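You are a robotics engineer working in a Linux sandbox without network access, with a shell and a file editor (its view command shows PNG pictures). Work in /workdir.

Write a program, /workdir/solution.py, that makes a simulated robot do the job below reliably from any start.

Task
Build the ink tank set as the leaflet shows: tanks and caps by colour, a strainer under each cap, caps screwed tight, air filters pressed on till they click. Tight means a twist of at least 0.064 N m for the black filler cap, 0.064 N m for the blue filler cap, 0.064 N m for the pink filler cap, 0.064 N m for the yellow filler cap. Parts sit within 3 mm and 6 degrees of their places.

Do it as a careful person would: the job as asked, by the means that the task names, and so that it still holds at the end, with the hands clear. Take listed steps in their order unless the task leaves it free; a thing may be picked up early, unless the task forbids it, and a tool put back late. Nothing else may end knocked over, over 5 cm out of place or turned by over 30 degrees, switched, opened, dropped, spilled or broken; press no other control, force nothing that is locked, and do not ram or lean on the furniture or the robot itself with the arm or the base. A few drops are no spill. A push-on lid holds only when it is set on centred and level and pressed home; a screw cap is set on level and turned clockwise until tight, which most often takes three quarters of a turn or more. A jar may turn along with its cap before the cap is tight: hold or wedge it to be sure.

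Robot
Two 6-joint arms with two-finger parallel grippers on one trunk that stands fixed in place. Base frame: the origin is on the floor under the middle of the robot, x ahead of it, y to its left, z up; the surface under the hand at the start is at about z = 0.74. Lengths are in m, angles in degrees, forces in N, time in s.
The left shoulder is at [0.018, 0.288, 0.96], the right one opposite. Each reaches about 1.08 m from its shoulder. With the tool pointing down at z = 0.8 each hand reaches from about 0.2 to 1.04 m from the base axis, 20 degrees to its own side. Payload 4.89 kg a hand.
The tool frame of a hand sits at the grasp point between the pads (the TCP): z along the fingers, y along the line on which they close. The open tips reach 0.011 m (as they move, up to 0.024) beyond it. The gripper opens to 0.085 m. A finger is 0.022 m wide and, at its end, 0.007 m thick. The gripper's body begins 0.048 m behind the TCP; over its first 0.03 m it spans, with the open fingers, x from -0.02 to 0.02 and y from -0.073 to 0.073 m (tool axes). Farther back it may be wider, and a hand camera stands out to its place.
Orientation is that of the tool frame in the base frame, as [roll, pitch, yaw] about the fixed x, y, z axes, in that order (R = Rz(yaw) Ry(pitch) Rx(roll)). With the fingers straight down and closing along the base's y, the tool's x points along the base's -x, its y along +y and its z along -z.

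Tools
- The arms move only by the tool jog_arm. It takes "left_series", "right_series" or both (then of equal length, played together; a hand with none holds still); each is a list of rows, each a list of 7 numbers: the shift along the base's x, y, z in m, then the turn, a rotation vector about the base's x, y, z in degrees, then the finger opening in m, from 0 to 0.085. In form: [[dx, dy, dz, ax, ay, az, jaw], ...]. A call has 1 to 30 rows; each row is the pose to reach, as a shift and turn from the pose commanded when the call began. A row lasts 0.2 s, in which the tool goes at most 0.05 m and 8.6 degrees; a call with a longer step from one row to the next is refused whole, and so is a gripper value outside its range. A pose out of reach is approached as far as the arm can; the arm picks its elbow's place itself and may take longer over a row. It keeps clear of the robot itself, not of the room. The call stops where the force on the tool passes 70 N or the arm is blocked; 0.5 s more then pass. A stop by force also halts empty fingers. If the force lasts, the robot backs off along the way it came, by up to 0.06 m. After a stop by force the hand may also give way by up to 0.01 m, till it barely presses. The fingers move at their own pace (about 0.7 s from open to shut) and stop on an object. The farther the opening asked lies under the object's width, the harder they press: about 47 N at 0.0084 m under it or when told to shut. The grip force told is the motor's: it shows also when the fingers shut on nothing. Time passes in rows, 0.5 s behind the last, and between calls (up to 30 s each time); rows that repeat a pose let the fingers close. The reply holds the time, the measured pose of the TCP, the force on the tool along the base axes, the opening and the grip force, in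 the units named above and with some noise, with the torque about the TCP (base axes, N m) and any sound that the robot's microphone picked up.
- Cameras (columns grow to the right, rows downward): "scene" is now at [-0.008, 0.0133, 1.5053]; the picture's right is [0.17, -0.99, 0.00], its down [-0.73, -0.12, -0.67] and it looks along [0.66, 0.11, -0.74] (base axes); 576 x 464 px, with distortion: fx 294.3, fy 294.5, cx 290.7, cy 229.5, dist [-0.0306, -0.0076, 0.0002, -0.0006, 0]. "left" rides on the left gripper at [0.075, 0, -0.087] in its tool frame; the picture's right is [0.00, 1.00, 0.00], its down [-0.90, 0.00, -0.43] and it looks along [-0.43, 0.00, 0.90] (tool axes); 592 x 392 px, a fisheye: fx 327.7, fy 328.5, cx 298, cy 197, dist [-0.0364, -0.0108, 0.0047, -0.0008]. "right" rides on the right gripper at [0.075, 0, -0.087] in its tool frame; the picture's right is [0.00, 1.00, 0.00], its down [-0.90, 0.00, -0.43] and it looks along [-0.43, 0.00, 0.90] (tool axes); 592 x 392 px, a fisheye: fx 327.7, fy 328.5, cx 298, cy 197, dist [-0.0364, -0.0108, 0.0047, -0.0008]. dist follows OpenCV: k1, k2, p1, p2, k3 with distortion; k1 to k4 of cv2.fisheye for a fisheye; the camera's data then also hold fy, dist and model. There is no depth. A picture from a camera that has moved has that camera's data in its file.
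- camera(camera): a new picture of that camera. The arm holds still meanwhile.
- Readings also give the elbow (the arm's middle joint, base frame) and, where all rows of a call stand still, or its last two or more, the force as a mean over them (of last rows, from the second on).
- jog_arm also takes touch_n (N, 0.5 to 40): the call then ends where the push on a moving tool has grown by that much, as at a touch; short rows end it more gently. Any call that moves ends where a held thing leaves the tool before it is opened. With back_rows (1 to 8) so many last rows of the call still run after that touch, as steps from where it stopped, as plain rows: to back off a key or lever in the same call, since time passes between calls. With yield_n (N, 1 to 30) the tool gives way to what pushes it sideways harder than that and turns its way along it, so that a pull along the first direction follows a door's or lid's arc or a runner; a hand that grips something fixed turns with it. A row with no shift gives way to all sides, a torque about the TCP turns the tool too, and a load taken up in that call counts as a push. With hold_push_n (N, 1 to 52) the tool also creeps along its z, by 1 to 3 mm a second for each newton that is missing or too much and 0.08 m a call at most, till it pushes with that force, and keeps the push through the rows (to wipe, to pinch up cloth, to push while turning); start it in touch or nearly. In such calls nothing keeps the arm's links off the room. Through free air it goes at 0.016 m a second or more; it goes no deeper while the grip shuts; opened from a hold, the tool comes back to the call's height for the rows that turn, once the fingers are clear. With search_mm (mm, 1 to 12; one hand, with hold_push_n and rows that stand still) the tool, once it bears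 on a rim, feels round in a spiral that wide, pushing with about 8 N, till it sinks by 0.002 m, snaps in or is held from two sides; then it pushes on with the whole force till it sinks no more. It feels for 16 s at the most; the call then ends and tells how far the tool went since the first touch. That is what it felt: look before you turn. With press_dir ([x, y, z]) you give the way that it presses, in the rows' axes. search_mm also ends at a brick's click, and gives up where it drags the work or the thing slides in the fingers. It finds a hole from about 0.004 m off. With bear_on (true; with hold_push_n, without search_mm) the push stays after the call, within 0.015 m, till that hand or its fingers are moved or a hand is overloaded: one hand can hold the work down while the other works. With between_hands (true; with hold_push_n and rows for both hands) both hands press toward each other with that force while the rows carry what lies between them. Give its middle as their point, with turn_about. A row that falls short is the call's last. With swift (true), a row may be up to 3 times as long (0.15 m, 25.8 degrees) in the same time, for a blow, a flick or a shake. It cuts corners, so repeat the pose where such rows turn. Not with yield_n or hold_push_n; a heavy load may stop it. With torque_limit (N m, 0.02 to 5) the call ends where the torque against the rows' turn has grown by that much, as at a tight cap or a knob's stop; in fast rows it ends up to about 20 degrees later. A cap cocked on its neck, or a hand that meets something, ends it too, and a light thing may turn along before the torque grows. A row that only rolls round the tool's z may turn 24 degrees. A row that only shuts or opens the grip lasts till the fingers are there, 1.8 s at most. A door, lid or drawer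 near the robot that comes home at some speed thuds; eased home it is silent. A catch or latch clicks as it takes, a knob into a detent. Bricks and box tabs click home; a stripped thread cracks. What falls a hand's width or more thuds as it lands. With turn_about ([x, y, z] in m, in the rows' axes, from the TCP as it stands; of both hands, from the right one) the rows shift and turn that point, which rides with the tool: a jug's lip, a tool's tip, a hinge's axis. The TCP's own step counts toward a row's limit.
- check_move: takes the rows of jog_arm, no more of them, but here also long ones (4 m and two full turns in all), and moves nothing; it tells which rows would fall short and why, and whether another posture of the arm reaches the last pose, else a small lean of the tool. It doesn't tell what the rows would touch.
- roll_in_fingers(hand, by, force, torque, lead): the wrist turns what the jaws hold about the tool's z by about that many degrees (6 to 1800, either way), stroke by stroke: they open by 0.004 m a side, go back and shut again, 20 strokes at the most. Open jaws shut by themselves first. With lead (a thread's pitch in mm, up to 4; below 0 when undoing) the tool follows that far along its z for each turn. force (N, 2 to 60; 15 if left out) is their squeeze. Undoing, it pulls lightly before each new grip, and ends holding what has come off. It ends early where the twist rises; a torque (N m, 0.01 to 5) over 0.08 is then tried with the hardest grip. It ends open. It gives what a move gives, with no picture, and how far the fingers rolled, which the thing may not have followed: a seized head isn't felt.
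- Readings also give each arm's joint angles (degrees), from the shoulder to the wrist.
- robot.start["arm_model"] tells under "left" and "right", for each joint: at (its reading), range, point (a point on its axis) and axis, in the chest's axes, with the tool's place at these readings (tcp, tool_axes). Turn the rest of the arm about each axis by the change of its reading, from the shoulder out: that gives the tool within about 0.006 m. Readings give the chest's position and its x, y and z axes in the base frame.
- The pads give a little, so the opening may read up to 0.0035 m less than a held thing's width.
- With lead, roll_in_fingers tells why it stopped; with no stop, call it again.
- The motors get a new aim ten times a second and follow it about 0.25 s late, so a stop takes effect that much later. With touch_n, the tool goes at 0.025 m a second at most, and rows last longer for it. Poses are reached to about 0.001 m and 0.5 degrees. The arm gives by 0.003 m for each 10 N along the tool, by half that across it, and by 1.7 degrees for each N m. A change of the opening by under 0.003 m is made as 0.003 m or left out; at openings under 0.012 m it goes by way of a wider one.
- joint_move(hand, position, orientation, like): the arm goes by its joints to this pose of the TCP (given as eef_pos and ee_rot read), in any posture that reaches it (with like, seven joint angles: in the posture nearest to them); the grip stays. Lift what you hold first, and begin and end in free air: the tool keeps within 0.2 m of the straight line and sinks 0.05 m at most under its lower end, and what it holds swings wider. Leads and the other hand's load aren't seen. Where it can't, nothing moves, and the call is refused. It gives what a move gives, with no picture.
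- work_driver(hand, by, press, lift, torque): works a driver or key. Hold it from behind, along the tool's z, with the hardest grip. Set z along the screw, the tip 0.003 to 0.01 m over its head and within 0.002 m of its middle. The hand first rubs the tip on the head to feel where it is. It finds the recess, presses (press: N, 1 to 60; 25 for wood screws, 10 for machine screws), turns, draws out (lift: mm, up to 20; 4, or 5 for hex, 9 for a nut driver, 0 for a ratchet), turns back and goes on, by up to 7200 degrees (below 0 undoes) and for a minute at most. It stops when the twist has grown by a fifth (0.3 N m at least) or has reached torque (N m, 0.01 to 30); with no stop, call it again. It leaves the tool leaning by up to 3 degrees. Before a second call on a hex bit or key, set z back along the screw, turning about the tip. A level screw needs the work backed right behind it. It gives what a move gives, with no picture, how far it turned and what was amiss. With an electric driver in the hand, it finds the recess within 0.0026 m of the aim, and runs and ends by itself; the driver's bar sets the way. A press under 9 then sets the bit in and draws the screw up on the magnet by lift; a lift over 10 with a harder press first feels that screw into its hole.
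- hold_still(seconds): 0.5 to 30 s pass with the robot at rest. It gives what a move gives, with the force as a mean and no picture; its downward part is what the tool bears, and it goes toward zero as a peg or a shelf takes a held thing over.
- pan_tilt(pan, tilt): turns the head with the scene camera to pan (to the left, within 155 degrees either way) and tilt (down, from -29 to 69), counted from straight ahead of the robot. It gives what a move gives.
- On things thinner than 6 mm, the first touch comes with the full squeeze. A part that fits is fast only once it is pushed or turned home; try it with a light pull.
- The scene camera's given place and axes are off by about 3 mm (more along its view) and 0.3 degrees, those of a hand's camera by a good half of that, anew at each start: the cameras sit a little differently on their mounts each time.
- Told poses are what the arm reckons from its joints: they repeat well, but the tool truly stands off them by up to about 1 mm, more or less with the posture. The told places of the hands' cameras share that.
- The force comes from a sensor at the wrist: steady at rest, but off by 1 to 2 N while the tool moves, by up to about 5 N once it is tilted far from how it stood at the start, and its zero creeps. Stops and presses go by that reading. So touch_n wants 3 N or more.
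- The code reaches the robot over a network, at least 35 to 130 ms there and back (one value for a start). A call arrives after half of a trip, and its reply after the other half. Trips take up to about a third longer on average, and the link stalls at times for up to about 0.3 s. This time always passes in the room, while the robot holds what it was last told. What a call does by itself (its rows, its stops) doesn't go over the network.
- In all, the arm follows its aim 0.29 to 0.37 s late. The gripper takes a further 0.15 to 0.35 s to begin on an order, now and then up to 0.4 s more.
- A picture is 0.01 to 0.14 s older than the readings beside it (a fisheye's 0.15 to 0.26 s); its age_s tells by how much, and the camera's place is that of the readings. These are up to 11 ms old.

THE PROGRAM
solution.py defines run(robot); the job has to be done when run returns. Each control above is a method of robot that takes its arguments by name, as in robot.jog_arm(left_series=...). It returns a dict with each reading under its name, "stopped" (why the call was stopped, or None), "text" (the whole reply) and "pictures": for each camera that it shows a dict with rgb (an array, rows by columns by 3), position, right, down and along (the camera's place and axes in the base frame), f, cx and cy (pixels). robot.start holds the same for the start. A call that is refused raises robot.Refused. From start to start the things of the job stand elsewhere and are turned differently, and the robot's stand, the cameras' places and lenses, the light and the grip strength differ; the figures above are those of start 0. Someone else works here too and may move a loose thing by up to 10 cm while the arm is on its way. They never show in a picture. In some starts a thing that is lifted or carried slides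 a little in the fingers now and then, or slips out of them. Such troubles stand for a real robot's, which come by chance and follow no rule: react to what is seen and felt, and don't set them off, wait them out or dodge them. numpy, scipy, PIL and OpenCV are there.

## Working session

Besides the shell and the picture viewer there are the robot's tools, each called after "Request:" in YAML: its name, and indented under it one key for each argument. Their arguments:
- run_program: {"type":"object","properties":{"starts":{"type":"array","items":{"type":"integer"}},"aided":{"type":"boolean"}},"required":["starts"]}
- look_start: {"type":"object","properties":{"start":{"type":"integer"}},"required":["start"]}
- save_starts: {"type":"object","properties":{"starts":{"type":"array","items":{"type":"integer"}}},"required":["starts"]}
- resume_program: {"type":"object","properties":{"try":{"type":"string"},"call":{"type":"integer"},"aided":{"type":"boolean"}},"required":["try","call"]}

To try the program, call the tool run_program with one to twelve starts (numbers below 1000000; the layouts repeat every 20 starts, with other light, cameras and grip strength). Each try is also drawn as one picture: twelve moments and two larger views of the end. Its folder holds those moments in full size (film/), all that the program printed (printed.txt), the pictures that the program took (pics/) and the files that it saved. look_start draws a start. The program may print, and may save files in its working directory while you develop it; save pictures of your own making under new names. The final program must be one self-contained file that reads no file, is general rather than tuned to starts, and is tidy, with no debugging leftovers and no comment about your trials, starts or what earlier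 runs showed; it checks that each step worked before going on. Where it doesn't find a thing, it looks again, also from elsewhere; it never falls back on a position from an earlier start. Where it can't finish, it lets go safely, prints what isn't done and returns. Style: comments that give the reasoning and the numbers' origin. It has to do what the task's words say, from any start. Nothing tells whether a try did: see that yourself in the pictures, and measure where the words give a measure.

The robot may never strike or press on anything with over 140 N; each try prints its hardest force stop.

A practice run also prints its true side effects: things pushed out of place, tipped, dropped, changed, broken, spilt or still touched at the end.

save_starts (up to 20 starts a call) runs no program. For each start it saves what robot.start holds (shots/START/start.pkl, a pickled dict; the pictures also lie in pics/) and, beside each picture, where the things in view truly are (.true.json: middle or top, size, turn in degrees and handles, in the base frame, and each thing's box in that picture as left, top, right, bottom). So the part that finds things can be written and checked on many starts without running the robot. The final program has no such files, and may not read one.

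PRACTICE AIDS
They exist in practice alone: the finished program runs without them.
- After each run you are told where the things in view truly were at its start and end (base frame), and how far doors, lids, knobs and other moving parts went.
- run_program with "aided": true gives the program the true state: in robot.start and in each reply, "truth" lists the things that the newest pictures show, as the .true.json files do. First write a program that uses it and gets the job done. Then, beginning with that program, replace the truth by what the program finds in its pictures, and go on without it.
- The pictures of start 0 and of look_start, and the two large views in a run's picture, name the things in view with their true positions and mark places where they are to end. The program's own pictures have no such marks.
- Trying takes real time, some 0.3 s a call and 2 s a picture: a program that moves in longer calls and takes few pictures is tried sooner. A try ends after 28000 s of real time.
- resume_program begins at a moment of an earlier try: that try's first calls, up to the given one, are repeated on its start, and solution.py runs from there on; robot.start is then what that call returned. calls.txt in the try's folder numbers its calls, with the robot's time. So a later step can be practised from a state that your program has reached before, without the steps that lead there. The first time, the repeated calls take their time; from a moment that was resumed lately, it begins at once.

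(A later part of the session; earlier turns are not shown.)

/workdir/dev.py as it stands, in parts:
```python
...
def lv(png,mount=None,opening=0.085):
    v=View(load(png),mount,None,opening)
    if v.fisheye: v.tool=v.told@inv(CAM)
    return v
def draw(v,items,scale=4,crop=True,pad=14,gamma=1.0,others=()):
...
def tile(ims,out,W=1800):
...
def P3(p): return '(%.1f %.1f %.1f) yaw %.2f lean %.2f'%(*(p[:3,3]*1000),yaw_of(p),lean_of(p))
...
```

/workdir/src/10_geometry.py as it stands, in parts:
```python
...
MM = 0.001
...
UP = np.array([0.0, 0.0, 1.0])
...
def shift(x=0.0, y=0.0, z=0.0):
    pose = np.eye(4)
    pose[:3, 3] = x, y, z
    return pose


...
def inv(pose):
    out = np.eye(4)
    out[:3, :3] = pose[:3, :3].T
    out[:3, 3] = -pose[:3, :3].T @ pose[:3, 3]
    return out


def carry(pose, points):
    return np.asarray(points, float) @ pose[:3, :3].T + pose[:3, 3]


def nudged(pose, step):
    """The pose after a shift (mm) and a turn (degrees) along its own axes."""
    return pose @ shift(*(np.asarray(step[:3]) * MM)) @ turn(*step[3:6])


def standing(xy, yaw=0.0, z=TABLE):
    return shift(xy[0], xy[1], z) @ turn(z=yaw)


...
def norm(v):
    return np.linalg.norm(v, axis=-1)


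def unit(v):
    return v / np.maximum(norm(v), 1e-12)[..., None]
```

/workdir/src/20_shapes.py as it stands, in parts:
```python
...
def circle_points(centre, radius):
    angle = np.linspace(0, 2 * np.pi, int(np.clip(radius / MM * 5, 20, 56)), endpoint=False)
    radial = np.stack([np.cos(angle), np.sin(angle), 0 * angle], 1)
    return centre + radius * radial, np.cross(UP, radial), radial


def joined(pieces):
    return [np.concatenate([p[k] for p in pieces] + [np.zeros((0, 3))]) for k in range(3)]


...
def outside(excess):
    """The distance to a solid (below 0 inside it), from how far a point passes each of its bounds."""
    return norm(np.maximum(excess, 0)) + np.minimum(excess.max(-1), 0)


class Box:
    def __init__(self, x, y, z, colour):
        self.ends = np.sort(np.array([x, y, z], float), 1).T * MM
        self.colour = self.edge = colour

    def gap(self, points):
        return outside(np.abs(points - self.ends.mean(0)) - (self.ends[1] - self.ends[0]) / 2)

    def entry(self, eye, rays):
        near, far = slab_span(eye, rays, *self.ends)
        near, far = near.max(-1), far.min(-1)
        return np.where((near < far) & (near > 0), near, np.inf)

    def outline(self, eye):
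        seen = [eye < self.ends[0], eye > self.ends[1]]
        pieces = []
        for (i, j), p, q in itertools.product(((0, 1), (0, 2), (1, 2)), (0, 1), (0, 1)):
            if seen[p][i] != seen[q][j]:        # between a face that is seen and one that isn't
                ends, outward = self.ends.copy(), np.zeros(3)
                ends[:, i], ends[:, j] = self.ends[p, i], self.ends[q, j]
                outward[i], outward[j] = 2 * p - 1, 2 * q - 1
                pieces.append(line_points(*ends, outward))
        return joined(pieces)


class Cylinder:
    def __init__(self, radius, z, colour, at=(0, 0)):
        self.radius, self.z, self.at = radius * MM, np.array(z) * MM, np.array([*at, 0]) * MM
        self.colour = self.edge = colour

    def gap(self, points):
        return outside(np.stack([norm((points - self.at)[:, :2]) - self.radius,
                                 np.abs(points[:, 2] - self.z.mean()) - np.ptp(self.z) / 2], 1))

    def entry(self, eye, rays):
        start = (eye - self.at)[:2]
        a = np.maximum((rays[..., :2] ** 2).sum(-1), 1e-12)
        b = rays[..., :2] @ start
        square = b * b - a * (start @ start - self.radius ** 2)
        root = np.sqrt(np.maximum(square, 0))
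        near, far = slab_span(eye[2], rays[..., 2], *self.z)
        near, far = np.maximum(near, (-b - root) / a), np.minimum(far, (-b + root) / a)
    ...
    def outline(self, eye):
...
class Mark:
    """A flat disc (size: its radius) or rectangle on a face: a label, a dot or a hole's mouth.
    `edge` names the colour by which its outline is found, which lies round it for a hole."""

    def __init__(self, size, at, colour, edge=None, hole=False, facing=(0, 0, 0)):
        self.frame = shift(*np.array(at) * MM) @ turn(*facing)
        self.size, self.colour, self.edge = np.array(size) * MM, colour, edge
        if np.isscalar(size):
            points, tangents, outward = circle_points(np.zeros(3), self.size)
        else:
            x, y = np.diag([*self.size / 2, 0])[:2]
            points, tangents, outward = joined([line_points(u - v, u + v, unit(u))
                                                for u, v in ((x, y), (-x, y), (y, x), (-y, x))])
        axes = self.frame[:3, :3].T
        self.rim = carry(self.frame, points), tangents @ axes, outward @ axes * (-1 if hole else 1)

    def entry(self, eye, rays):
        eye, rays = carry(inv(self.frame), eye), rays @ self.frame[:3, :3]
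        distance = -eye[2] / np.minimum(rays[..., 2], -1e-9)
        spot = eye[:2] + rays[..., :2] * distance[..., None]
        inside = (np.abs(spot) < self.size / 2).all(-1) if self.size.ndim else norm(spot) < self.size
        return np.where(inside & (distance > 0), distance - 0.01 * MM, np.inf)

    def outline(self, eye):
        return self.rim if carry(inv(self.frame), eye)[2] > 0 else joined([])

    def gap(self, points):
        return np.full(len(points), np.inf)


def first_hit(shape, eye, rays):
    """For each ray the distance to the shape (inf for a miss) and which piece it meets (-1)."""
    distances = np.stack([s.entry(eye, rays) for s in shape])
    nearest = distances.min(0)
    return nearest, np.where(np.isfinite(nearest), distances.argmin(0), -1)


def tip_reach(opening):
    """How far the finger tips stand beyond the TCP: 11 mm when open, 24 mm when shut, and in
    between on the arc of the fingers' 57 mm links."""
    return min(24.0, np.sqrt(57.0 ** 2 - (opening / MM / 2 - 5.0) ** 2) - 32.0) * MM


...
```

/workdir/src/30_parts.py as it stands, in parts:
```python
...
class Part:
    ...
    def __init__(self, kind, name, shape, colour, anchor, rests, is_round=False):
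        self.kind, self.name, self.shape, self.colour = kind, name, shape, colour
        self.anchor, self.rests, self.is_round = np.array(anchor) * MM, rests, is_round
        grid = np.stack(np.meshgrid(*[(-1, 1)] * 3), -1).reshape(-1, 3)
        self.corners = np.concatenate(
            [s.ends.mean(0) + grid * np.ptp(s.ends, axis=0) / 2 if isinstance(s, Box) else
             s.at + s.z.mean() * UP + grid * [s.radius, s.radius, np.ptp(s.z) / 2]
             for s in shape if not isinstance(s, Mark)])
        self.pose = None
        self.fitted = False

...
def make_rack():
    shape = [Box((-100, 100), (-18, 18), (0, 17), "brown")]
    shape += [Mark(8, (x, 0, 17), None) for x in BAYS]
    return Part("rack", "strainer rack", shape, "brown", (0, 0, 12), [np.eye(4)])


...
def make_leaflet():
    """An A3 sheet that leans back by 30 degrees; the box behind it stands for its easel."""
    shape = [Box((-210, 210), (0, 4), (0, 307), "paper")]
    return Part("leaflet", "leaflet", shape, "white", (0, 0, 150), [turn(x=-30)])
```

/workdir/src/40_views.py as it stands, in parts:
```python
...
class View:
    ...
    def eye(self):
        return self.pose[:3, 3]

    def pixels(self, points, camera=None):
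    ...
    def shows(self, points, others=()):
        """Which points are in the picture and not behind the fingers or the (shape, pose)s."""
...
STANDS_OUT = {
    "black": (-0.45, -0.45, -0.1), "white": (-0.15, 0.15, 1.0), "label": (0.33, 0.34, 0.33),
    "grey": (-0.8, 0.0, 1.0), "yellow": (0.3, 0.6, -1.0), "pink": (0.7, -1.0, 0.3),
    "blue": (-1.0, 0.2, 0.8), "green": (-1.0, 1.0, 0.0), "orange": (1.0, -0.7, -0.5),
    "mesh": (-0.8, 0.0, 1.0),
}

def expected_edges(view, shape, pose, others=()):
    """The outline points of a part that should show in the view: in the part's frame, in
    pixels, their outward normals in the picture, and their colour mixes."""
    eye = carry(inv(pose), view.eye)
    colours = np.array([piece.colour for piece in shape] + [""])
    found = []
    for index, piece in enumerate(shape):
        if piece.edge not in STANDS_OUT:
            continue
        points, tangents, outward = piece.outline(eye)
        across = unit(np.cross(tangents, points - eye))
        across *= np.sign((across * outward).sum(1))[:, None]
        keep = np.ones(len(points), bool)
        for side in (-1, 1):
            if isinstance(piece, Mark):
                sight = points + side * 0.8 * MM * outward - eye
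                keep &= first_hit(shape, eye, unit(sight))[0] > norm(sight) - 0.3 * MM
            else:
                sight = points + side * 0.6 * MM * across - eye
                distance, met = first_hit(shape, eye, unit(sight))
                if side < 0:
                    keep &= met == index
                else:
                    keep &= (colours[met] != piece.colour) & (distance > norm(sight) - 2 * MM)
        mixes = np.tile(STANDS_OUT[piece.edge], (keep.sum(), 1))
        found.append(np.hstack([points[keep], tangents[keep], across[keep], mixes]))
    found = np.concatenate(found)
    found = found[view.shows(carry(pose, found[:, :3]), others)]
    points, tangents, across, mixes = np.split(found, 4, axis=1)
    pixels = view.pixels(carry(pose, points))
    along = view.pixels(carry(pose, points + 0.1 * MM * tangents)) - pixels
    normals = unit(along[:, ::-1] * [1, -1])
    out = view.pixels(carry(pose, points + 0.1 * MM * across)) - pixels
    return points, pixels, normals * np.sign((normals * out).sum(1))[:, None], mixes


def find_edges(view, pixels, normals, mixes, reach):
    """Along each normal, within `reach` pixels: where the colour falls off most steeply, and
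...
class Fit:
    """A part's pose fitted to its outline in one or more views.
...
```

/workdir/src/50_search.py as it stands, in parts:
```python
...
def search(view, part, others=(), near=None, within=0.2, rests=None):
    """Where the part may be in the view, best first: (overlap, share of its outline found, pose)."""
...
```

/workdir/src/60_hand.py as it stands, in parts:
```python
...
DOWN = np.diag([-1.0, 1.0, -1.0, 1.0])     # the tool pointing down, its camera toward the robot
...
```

View /workdir/v/m.png

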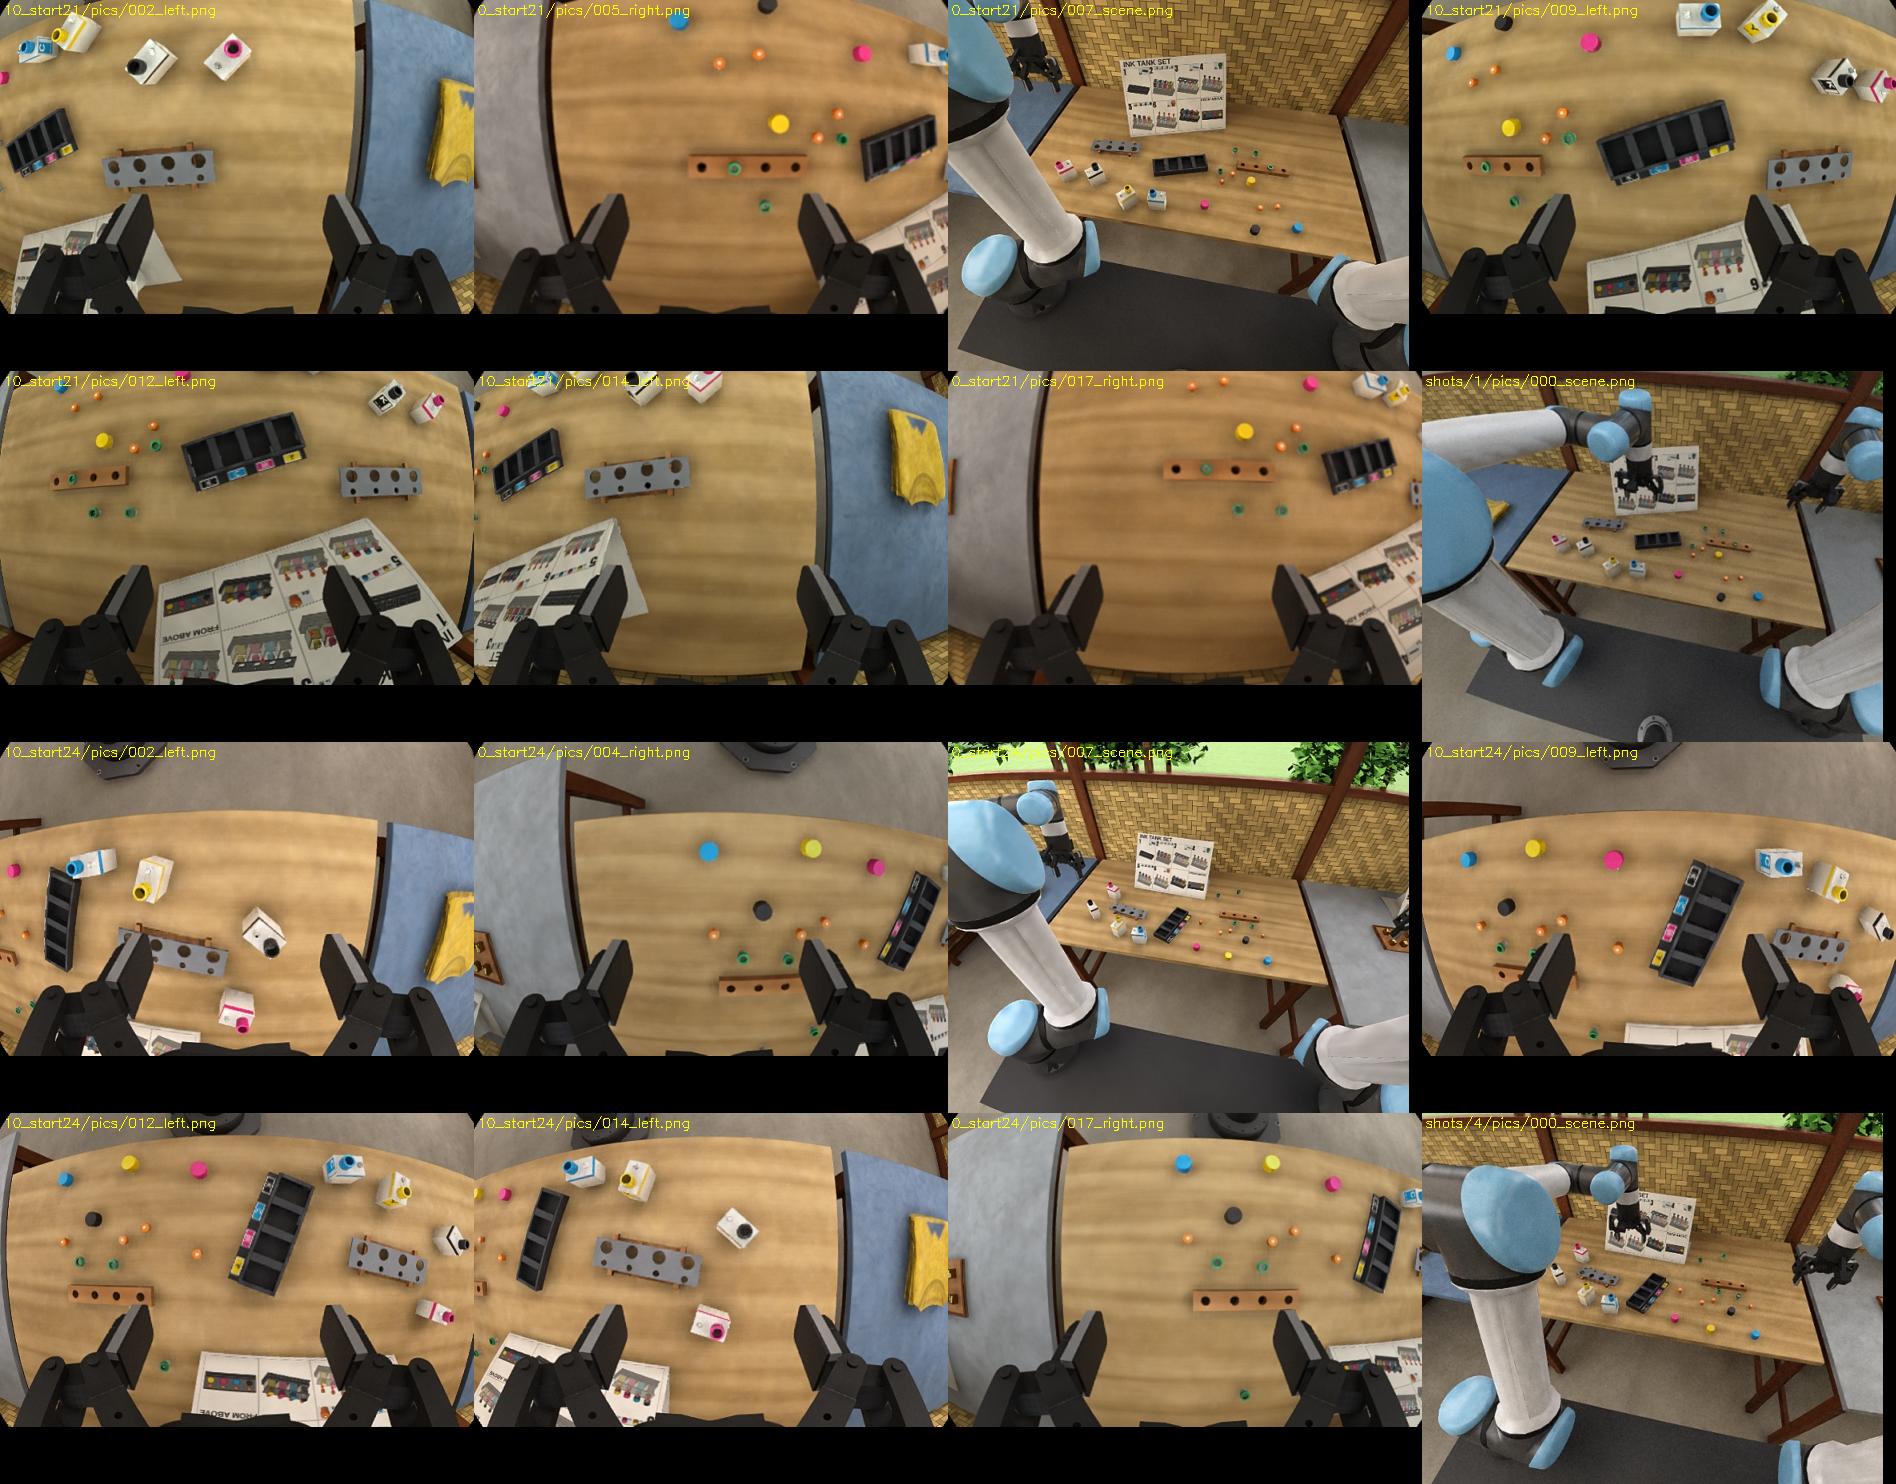

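```bash
cd /workdir && export OMP_NUM_THREADS=1 OPENBLAS_NUM_THREADS=1 && cat > t_leaf.py <<'E'
from dev import *
import time
ims=[]
def wire(v,part,pose,im,col):
    for s in part.shape:
        if isinstance(s,Mark): continue
        P=s.outline(carry(inv(pose),v.eye))[0]
        for p in v.pixels(carry(pose,P)): cv2.circle(im,tuple(int(round(c)) for c in p),1,col,-1)
if __name__=='__main__':
  for s in range(20,30):
    F=sorted(glob.glob(f'runs/010_start{s}/pics/0[0-9][0-9]_*.png'))[3:]
    vs=[lv(f) for f in F]; sc=vs[2]; leaf=make_leaflet(); t0=time.time()
    r=search(sc,leaf); print(s,[(round(a,2),P3(p)) for a,b,p in r],time.time()-t0)
    rack=make_rack(); rr=search(vs[6],rack); print('   rack',[(round(a,2),P3(p)) for a,b,p in rr], [ (t['centre'],t['yaw']) for t in []])
    for v in (sc,vs[4],vs[6]):
        im=v.rgb.clip(0,255).astype(np.uint8)[:,:,::-1].copy()
        if r: wire(v,leaf,r[0][2],im,(0,0,255))
        if rr: wire(v,rack,rr[0][2],im,(0,255,0))
        ims.append(cv2.resize(im[:392,:576],None,fx=0.55,fy=0.55,interpolation=cv2.INTER_AREA))
  tile(ims,'v/m.png',1920)
E
python3 t_leaf.py
```

```text
20 [(0.82, '(922.0 101.9 740.0) yaw -99.00 lean 30.00'), (0.73, '(512.9 -479.0 740.0) yaw -150.00 lean 30.00')] 0.15642237663269043
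   rack [(0.84, '(832.4 -140.7 740.0) yaw 87.00 lean 0.00')] []
21 [(0.79, '(771.8 167.8 740.0) yaw -70.50 lean 30.00'), (0.71, '(443.1 650.3 740.0) yaw 45.00 lean 30.00'), (0.6, '(166.2 -516.3 740.0) yaw -49.50 lean 30.00')] 0.21988892555236816
   rack [(0.74, '(627.8 -192.3 740.0) yaw 90.00 lean 0.00')] []
22 [(0.84, '(809.1 167.4 740.0) yaw -90.00 lean 30.00'), (0.7, '(87.2 506.1 740.0) yaw -39.00 lean 30.00'), (0.6, '(183.0 -507.6 740.0) yaw -45.00 lean 30.00')] 0.22440218925476074
   rack [(0.53, '(677.7 -142.4 740.0) yaw 91.50 lean 0.00')] []
23 [(0.83, '(944.4 10.4 740.0) yaw -82.50 lean 30.00'), (0.77, '(225.0 545.4 740.0) yaw -7.50 lean 30.00'), (0.73, '(735.0 -643.4 740.0) yaw -51.00 lean 30.00')] 0.2157902717590332
   rack [(0.8, '(828.9 -139.7 740.0) yaw 88.50 lean 0.00')] []
24 [(0.85, '(885.1 257.9 740.0) yaw -93.00 lean 30.00'), (0.79, '(327.9 -426.4 740.0) yaw 172.50 lean 30.00')] 0.15299201011657715
   rack [(0.78, '(784.3 -139.7 740.0) yaw 88.50 lean 0.00')] []
25 [(0.77, '(933.4 13.9 740.0) yaw -84.00 lean 30.00'), (0.73, '(209.0 555.1 740.0) yaw -16.50 lean 30.00'), (0.67, '(322.8 -455.4 740.0) yaw 162.00 lean 30.00'), (0.53, '(515.7 786.8 740.0) yaw 166.50 lean 30.00')] 0.2847576141357422
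   rack [(0.71, '(821.1 -135.8 740.0) yaw 88.50 lean 0.00'), (0.33, '(477.8 -542.8 740.0) yaw 49.50 lean 0.00')] []
26 [(0.82, '(892.3 -24.1 740.0) yaw -78.00 lean 30.00'), (0.77, '(358.5 533.0 740.0) yaw 45.00 lean 30.00'), (0.68, '(600.4 -448.9 740.0) yaw -154.50 lean 30.00'), (0.64, '(611.9 -543.5 740.0) yaw -93.00 lean 30.00')] 0.28685927391052246
   rack [(0.78, '(781.1 -193.1 740.0) yaw 90.00 lean 0.00')] []
27 [(0.81, '(843.3 205.5 740.0) yaw -93.00 lean 30.00'), (0.68, '(613.1 -589.1 740.0) yaw -40.50 lean 30.00')] 0.1529066562652588
   rack [(0.57, '(773.0 -32.8 740.0) yaw 75.00 lean 0.00')] []
28 [(0.77, '(960.9 202.0 740.0) yaw -90.00 lean 30.00'), (0.77, '(352.6 -407.1 740.0) yaw 177.00 lean 30.00')] 0.15144801139831543
   rack [(0.51, '(826.7 -78.1 740.0) yaw 87.00 lean 0.00')] []
29 [(0.83, '(884.6 64.7 740.0) yaw -85.50 lean 30.00'), (0.74, '(230.5 544.2 740.0) yaw -12.00 lean 30.00'), (0.62, '(199.1 -520.2 740.0) yaw -45.00 lean 30.00')] 0.21714258193969727
   rack [(0.66, '(707.9 -164.3 740.0) yaw 91.50 lean 0.00')] []
```

View /workdir/v/m.png

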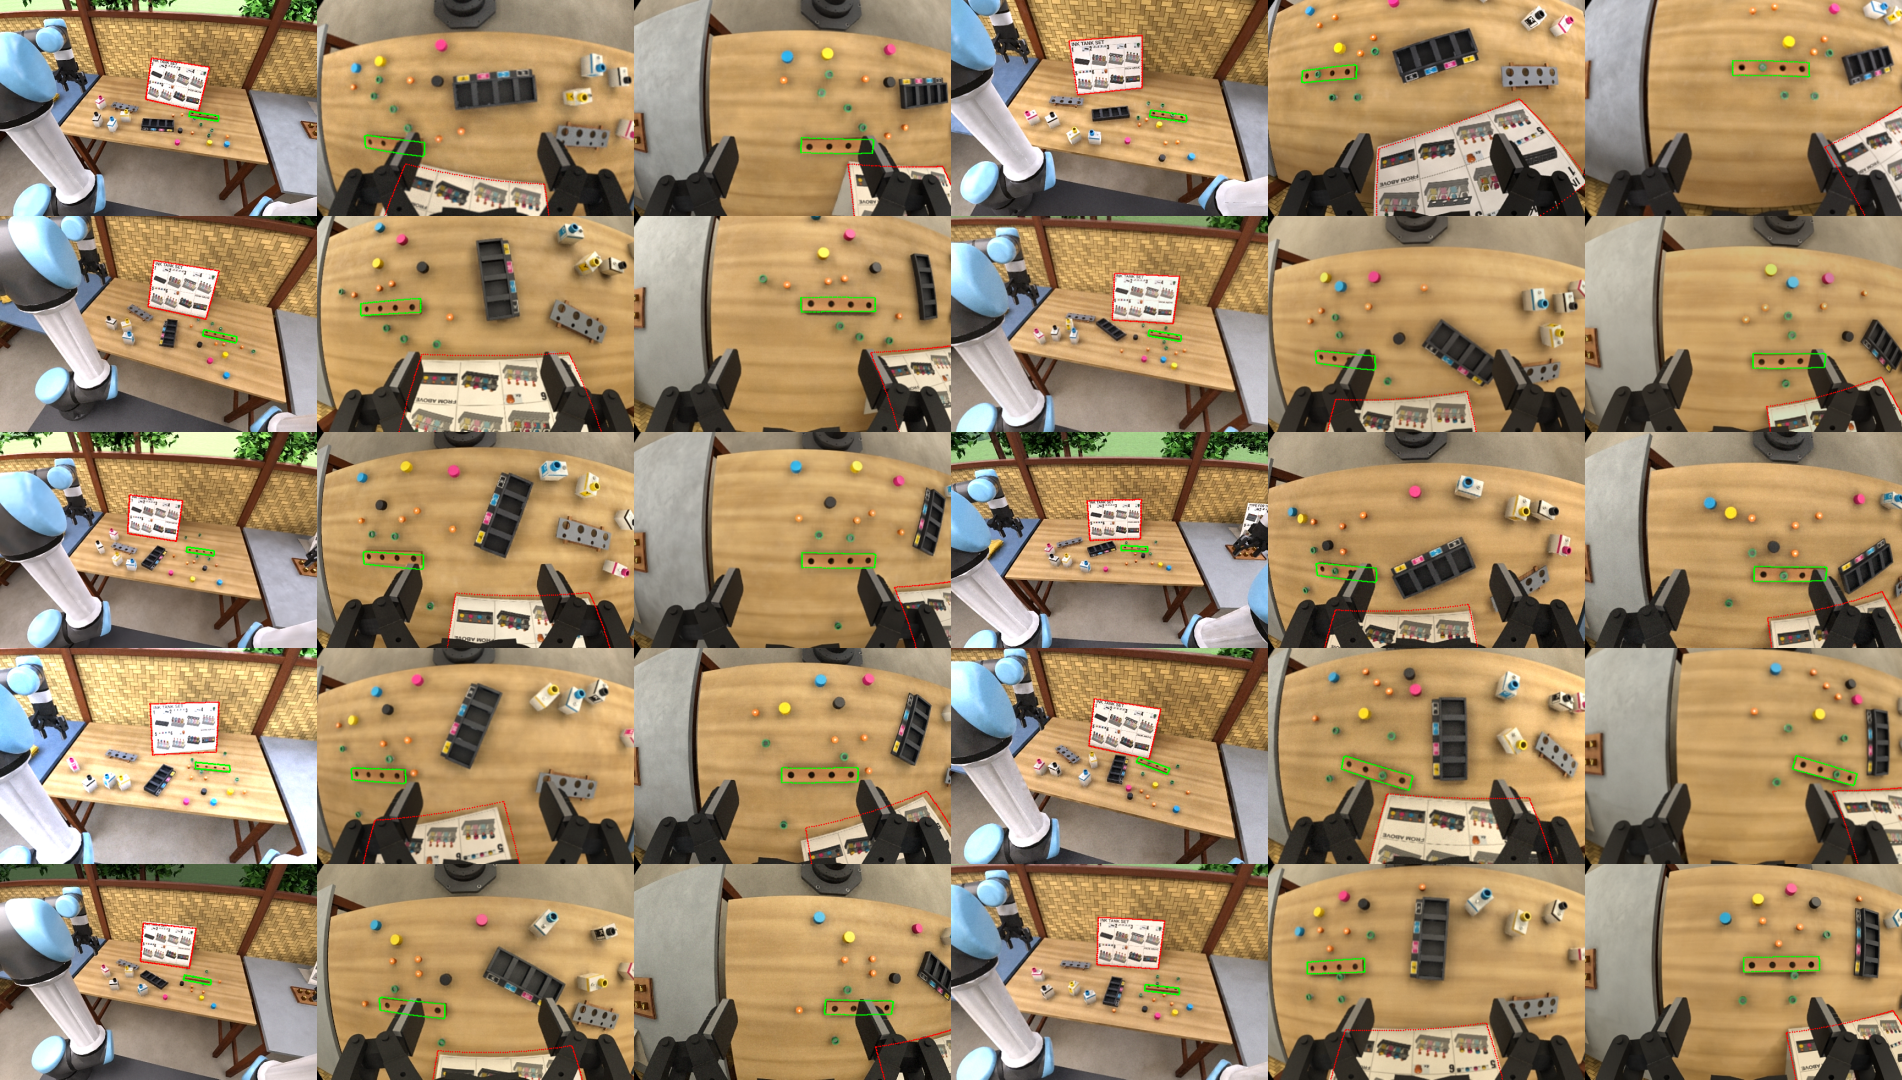

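```bash
cd /workdir && export OMP_NUM_THREADS=1 OPENBLAS_NUM_THREADS=1 && python3 - <<'E'
s=open('src/20_shapes.py').read()
s=s.replace('''class Box:
    def __init__(self, x, y, z, colour):
        self.ends = np.sort(np.array([x, y, z], float), 1).T * MM
        self.colour = self.edge = colour
''','''class Box:
    flat = False

    def __init__(self, x, y, z, colour):
        self.ends = np.sort(np.array([x, y, z], float), 1).T * MM
        self.colour = self.edge = colour
        self.corners = np.array(list(itertools.product(*self.ends.T)))
''')
s=s.replace('''class Cylinder:
    def __init__(self, radius, z, colour, at=(0, 0)):
        self.radius, self.z, self.at = radius * MM, np.array(z) * MM, np.array([*at, 0]) * MM
        self.colour = self.edge = colour
''','''class Cylinder:
    flat = False

    def __init__(self, radius, z, colour, at=(0, 0)):
        self.radius, self.z, self.at = radius * MM, np.array(z) * MM, np.array([*at, 0]) * MM
        self.colour = self.edge = colour
        self.corners = np.concatenate([circle_points(self.at + z * UP, self.radius)[0][::3]
                                       for z in self.z])
''')
s=s.replace('''    `edge` names the colour by which its outline is found, which lies round it for a hole."""

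''','''    `edge` names the colour by which its outline is found, which lies round it for a hole."""

    flat, corners = True, np.zeros((0, 3))

''')
s=s.replace('''def first_hit(''','''class Shifted:
    """A piece of a fitted part, as a piece of the whole set."""

    def __init__(self, piece, offset):
        self.piece, self.offset = piece, offset
        self.colour, self.edge, self.flat = piece.colour, piece.edge, piece.flat
        self.corners = piece.corners + offset

    def gap(self, points):
        return self.piece.gap(points - self.offset)

    def entry(self, eye, rays):
        return self.piece.entry(eye - self.offset, rays)

    def outline(self, eye):
        points, tangents, outward = self.piece.outline(eye - self.offset)
        return points + self.offset, tangents, outward


def first_hit(''')
open('src/20_shapes.py','w').write(s)
s=open('src/40_views.py').read()
a=s.index('    eye = carry(inv(pose), view.eye)\n    colours'); b=s.index('    pixels = view.pixels(carry(pose, points))\n    along')
s=s[:a]+'''    eye = carry(inv(pose), view.eye)
    drawn = [k for k, piece in enumerate(shape) if piece.edge in STANDS_OUT]
    outlines = [shape[k].outline(eye) for k in drawn]
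    owner = np.repeat(drawn, [len(outline[0]) for outline in outlines])
    points, tangents, outward = joined(outlines)
    across = unit(np.cross(tangents, points - eye))
    across *= np.sign((across * outward).sum(1))[:, None]
    colours = np.array([piece.colour for piece in shape] + [""])
    flat = np.array([piece.flat for piece in shape])[owner]
    keep = view.shows(carry(pose, points), others)
    # A mark has to be in sight on both sides of its rim. A solid has to be the first thing met
    # just inside its outline, with nothing nearer or of its own colour just outside.
    for side in (-1, 1):
        sight = points + side * MM * np.where(flat[:, None], 0.8 * outward, 0.6 * across) - eye
        distance, met = first_hit(shape, eye, unit(sight))
        solid = met == owner if side < 0 else (
            (colours[met] != colours[owner]) & (distance > norm(sight) - 2 * MM))
        keep &= np.where(flat, distance > norm(sight) - 0.3 * MM, solid)
    mixes = np.array([STANDS_OUT.get(piece.edge, (0, 0, 0)) for piece in shape])[owner[keep]]
    points, tangents, across = points[keep], tangents[keep], across[keep]
'''+s[b:]
s=s.replace('''    "mesh": (-0.8, 0.0, 1.0),
''','''    "mesh": (-0.8, 0.0, 1.0), "paper": (-0.15, 0.15, 1.0), "brown": (0.6, -1.0, -0.2),
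''')
open('src/40_views.py','w').write(s)
s=open('src/30_parts.py').read()
a=s.index('        grid = np.stack'); b=s.index('        self.pose = None')
s=s[:a]+'        self.corners = np.concatenate([piece.corners for piece in shape])\n'+s[b:]
open('src/30_parts.py','w').write(s)
E
cat > t_dims.py <<'E'
from dev import *
from scipy.optimize import least_squares
M=nudged(np.eye(4),[-0.96,-0.05,0.55,-0.17,0.09,0.06])
def fitdims(name,make,d0,groups):
    # groups: list of (views, pose): xy of each is refitted, dims shared
    d=np.array(d0,float)
    def resid(d,poses):
        out=[]
        for (vs,_),p in zip(groups,poses):
            for v in vs:
                P,px,n,mix=expected_edges(v,make(d),p); o,s=find_edges(v,px,n,mix,2); out.append(np.minimum(o[s>12]**2,0.6))
        return np.concatenate(out).mean()
    for it in range(3):
        poses=[Fit(vs,make(d),p,(3,3,0.01,0.01,0.01,0)).pose for vs,p in groups]
        for k in range(len(d)):
            c=[(resid(d+np.eye(len(d))[k]*e,poses),e) for e in np.array((-0.6,-0.3,-0.15,0,0.15,0.3,0.6))/(1+it)]
            d[k]+=min(c)[1]
        print(name,d,min(c)[0]**.5,flush=True)
    return d
def held(png,w,tipz):
    v=lv(png,M,w); return [v],v.tool@inv(shift(z=tipz+tip_reach(w))@DOWN)
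D='runs/009_start0/pics/%03d_left.png'
G=[([lv(D%i,M,0.04) for i in [343,345,347,349,352,354,356,358]],standing((0.652,-0.0697))),([lv('runs/008_start0/pics/340_left.png',M,0.032)],standing((0.786,0.0684)))]
mk=lambda d:[Cylinder(d[0],(d[1],d[2]),'orange'),Cylinder(d[3],(0,d[1]),'orange'),Mark(d[4],(0,0,max(d[5],d[2])),None,'white')]
d=fitdims('filter',mk,[8.6,8.7,19.5,6.9,2.6,20],G)
d2=fitdims('filter+held',mk,d,G+[held(D%i,0.017,0.0105) for i in (377,424)]+[held('runs/008_start0/pics/%d_left.png'%i,0.017,0.0105) for i in (345,374,398)])
ims=[]
for vs,p in G+[held(D%377,0.017,0.0105)]:
    for v in vs[:3]: ims.append(draw(v,[(mk(d2),Fit(vs,mk(d2),p,(3,3,0.01,0.01,0.01,0)).pose)],6,pad=6))
D='runs/005_start0/pics/%03d_left.png'
mk=lambda d:[Cylinder(d[0],(d[1],d[2]),'green'),Cylinder(d[3],(0,d[1]),'mesh'),Mark(d[4],(0,0,d[2]),None,'green',hole=True)]
G=[([lv(D%167,M,0.036)],standing((0.691,-0.189))),([lv(D%183,M,0.036)],standing((0.645,-0.17)))]+[held(D%i,0.02,0.0185) for i in (172,174,187,189)]
d=fitdims('strainer',mk,[10,17,25,6.4,6.3],G)
for vs,p in G[1:4]: ims.append(draw(vs[0],[(mk(d),Fit(vs,mk(d),p,(3,3,0.01,0.01,0.01,0)).pose)],6,pad=6))
D='runs/006_start0/pics/%03d_left.png'
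for ink,G in (('black',[([lv(D%238,M,0.045)],standing((0.657,0.007))),held(D%244,0.029,0.0126)]),('pink',[([lv(D%282,M,0.045)],standing((0.561,0.015))),held(D%287,0.029,0.0126)])):
    mk=lambda d:[Cylinder(d[0],(0,d[1]),ink)]
    d=fitdims(ink,mk,[14.4,24.6],G)
    for vs,p in G: ims.append(draw(vs[0],[(mk(d),Fit(vs,mk(d),p,(3,3,0.01,0.01,0.01,0)).pose)],4,pad=6))
tile(ims,'v/m.png')
E
time python3 t_dims.py
```

```text
filter [ 8.6   9.   19.2   6.9   2.45 20.6 ] 0.3752371444402969
filter [ 8.6   8.93 19.12  6.9   2.53 20.9 ] 0.3548928208859191
filter [ 8.6   8.83 19.07  6.85  2.58 20.9 ] 0.34974467176308244
filter+held [ 8.6   9.13 19.07  6.85  2.58 20.9 ] 0.347876723038399
filter+held [ 8.6   9.13 19.07  6.85  2.5  20.9 ] 0.3472706039881424
filter+held [ 8.6   9.13 19.07  6.85  2.55 20.9 ] 0.34402973090417227
strainer [10.3  17.   25.    6.25  6.45] 0.3701190790722021
strainer [10.3  16.93 25.07  6.25  6.53] 0.3090800105989031
strainer [10.3  16.93 25.07  6.2   6.48] 0.30856828576176265
black [14.55 24.9 ] 0.4138712673482875
black [14.55 24.6 ] 0.40185797102163545
black [14.65 24.5 ] 0.3713966025673732
pink [14.55 24.9 ] 0.4663683920999412
pink [14.7  24.75] 0.37328475438800685
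pink [14.75 24.65] 0.3384689096045906
real	0m8.118s
user	0m7.796s
sys	0m0.285s
```

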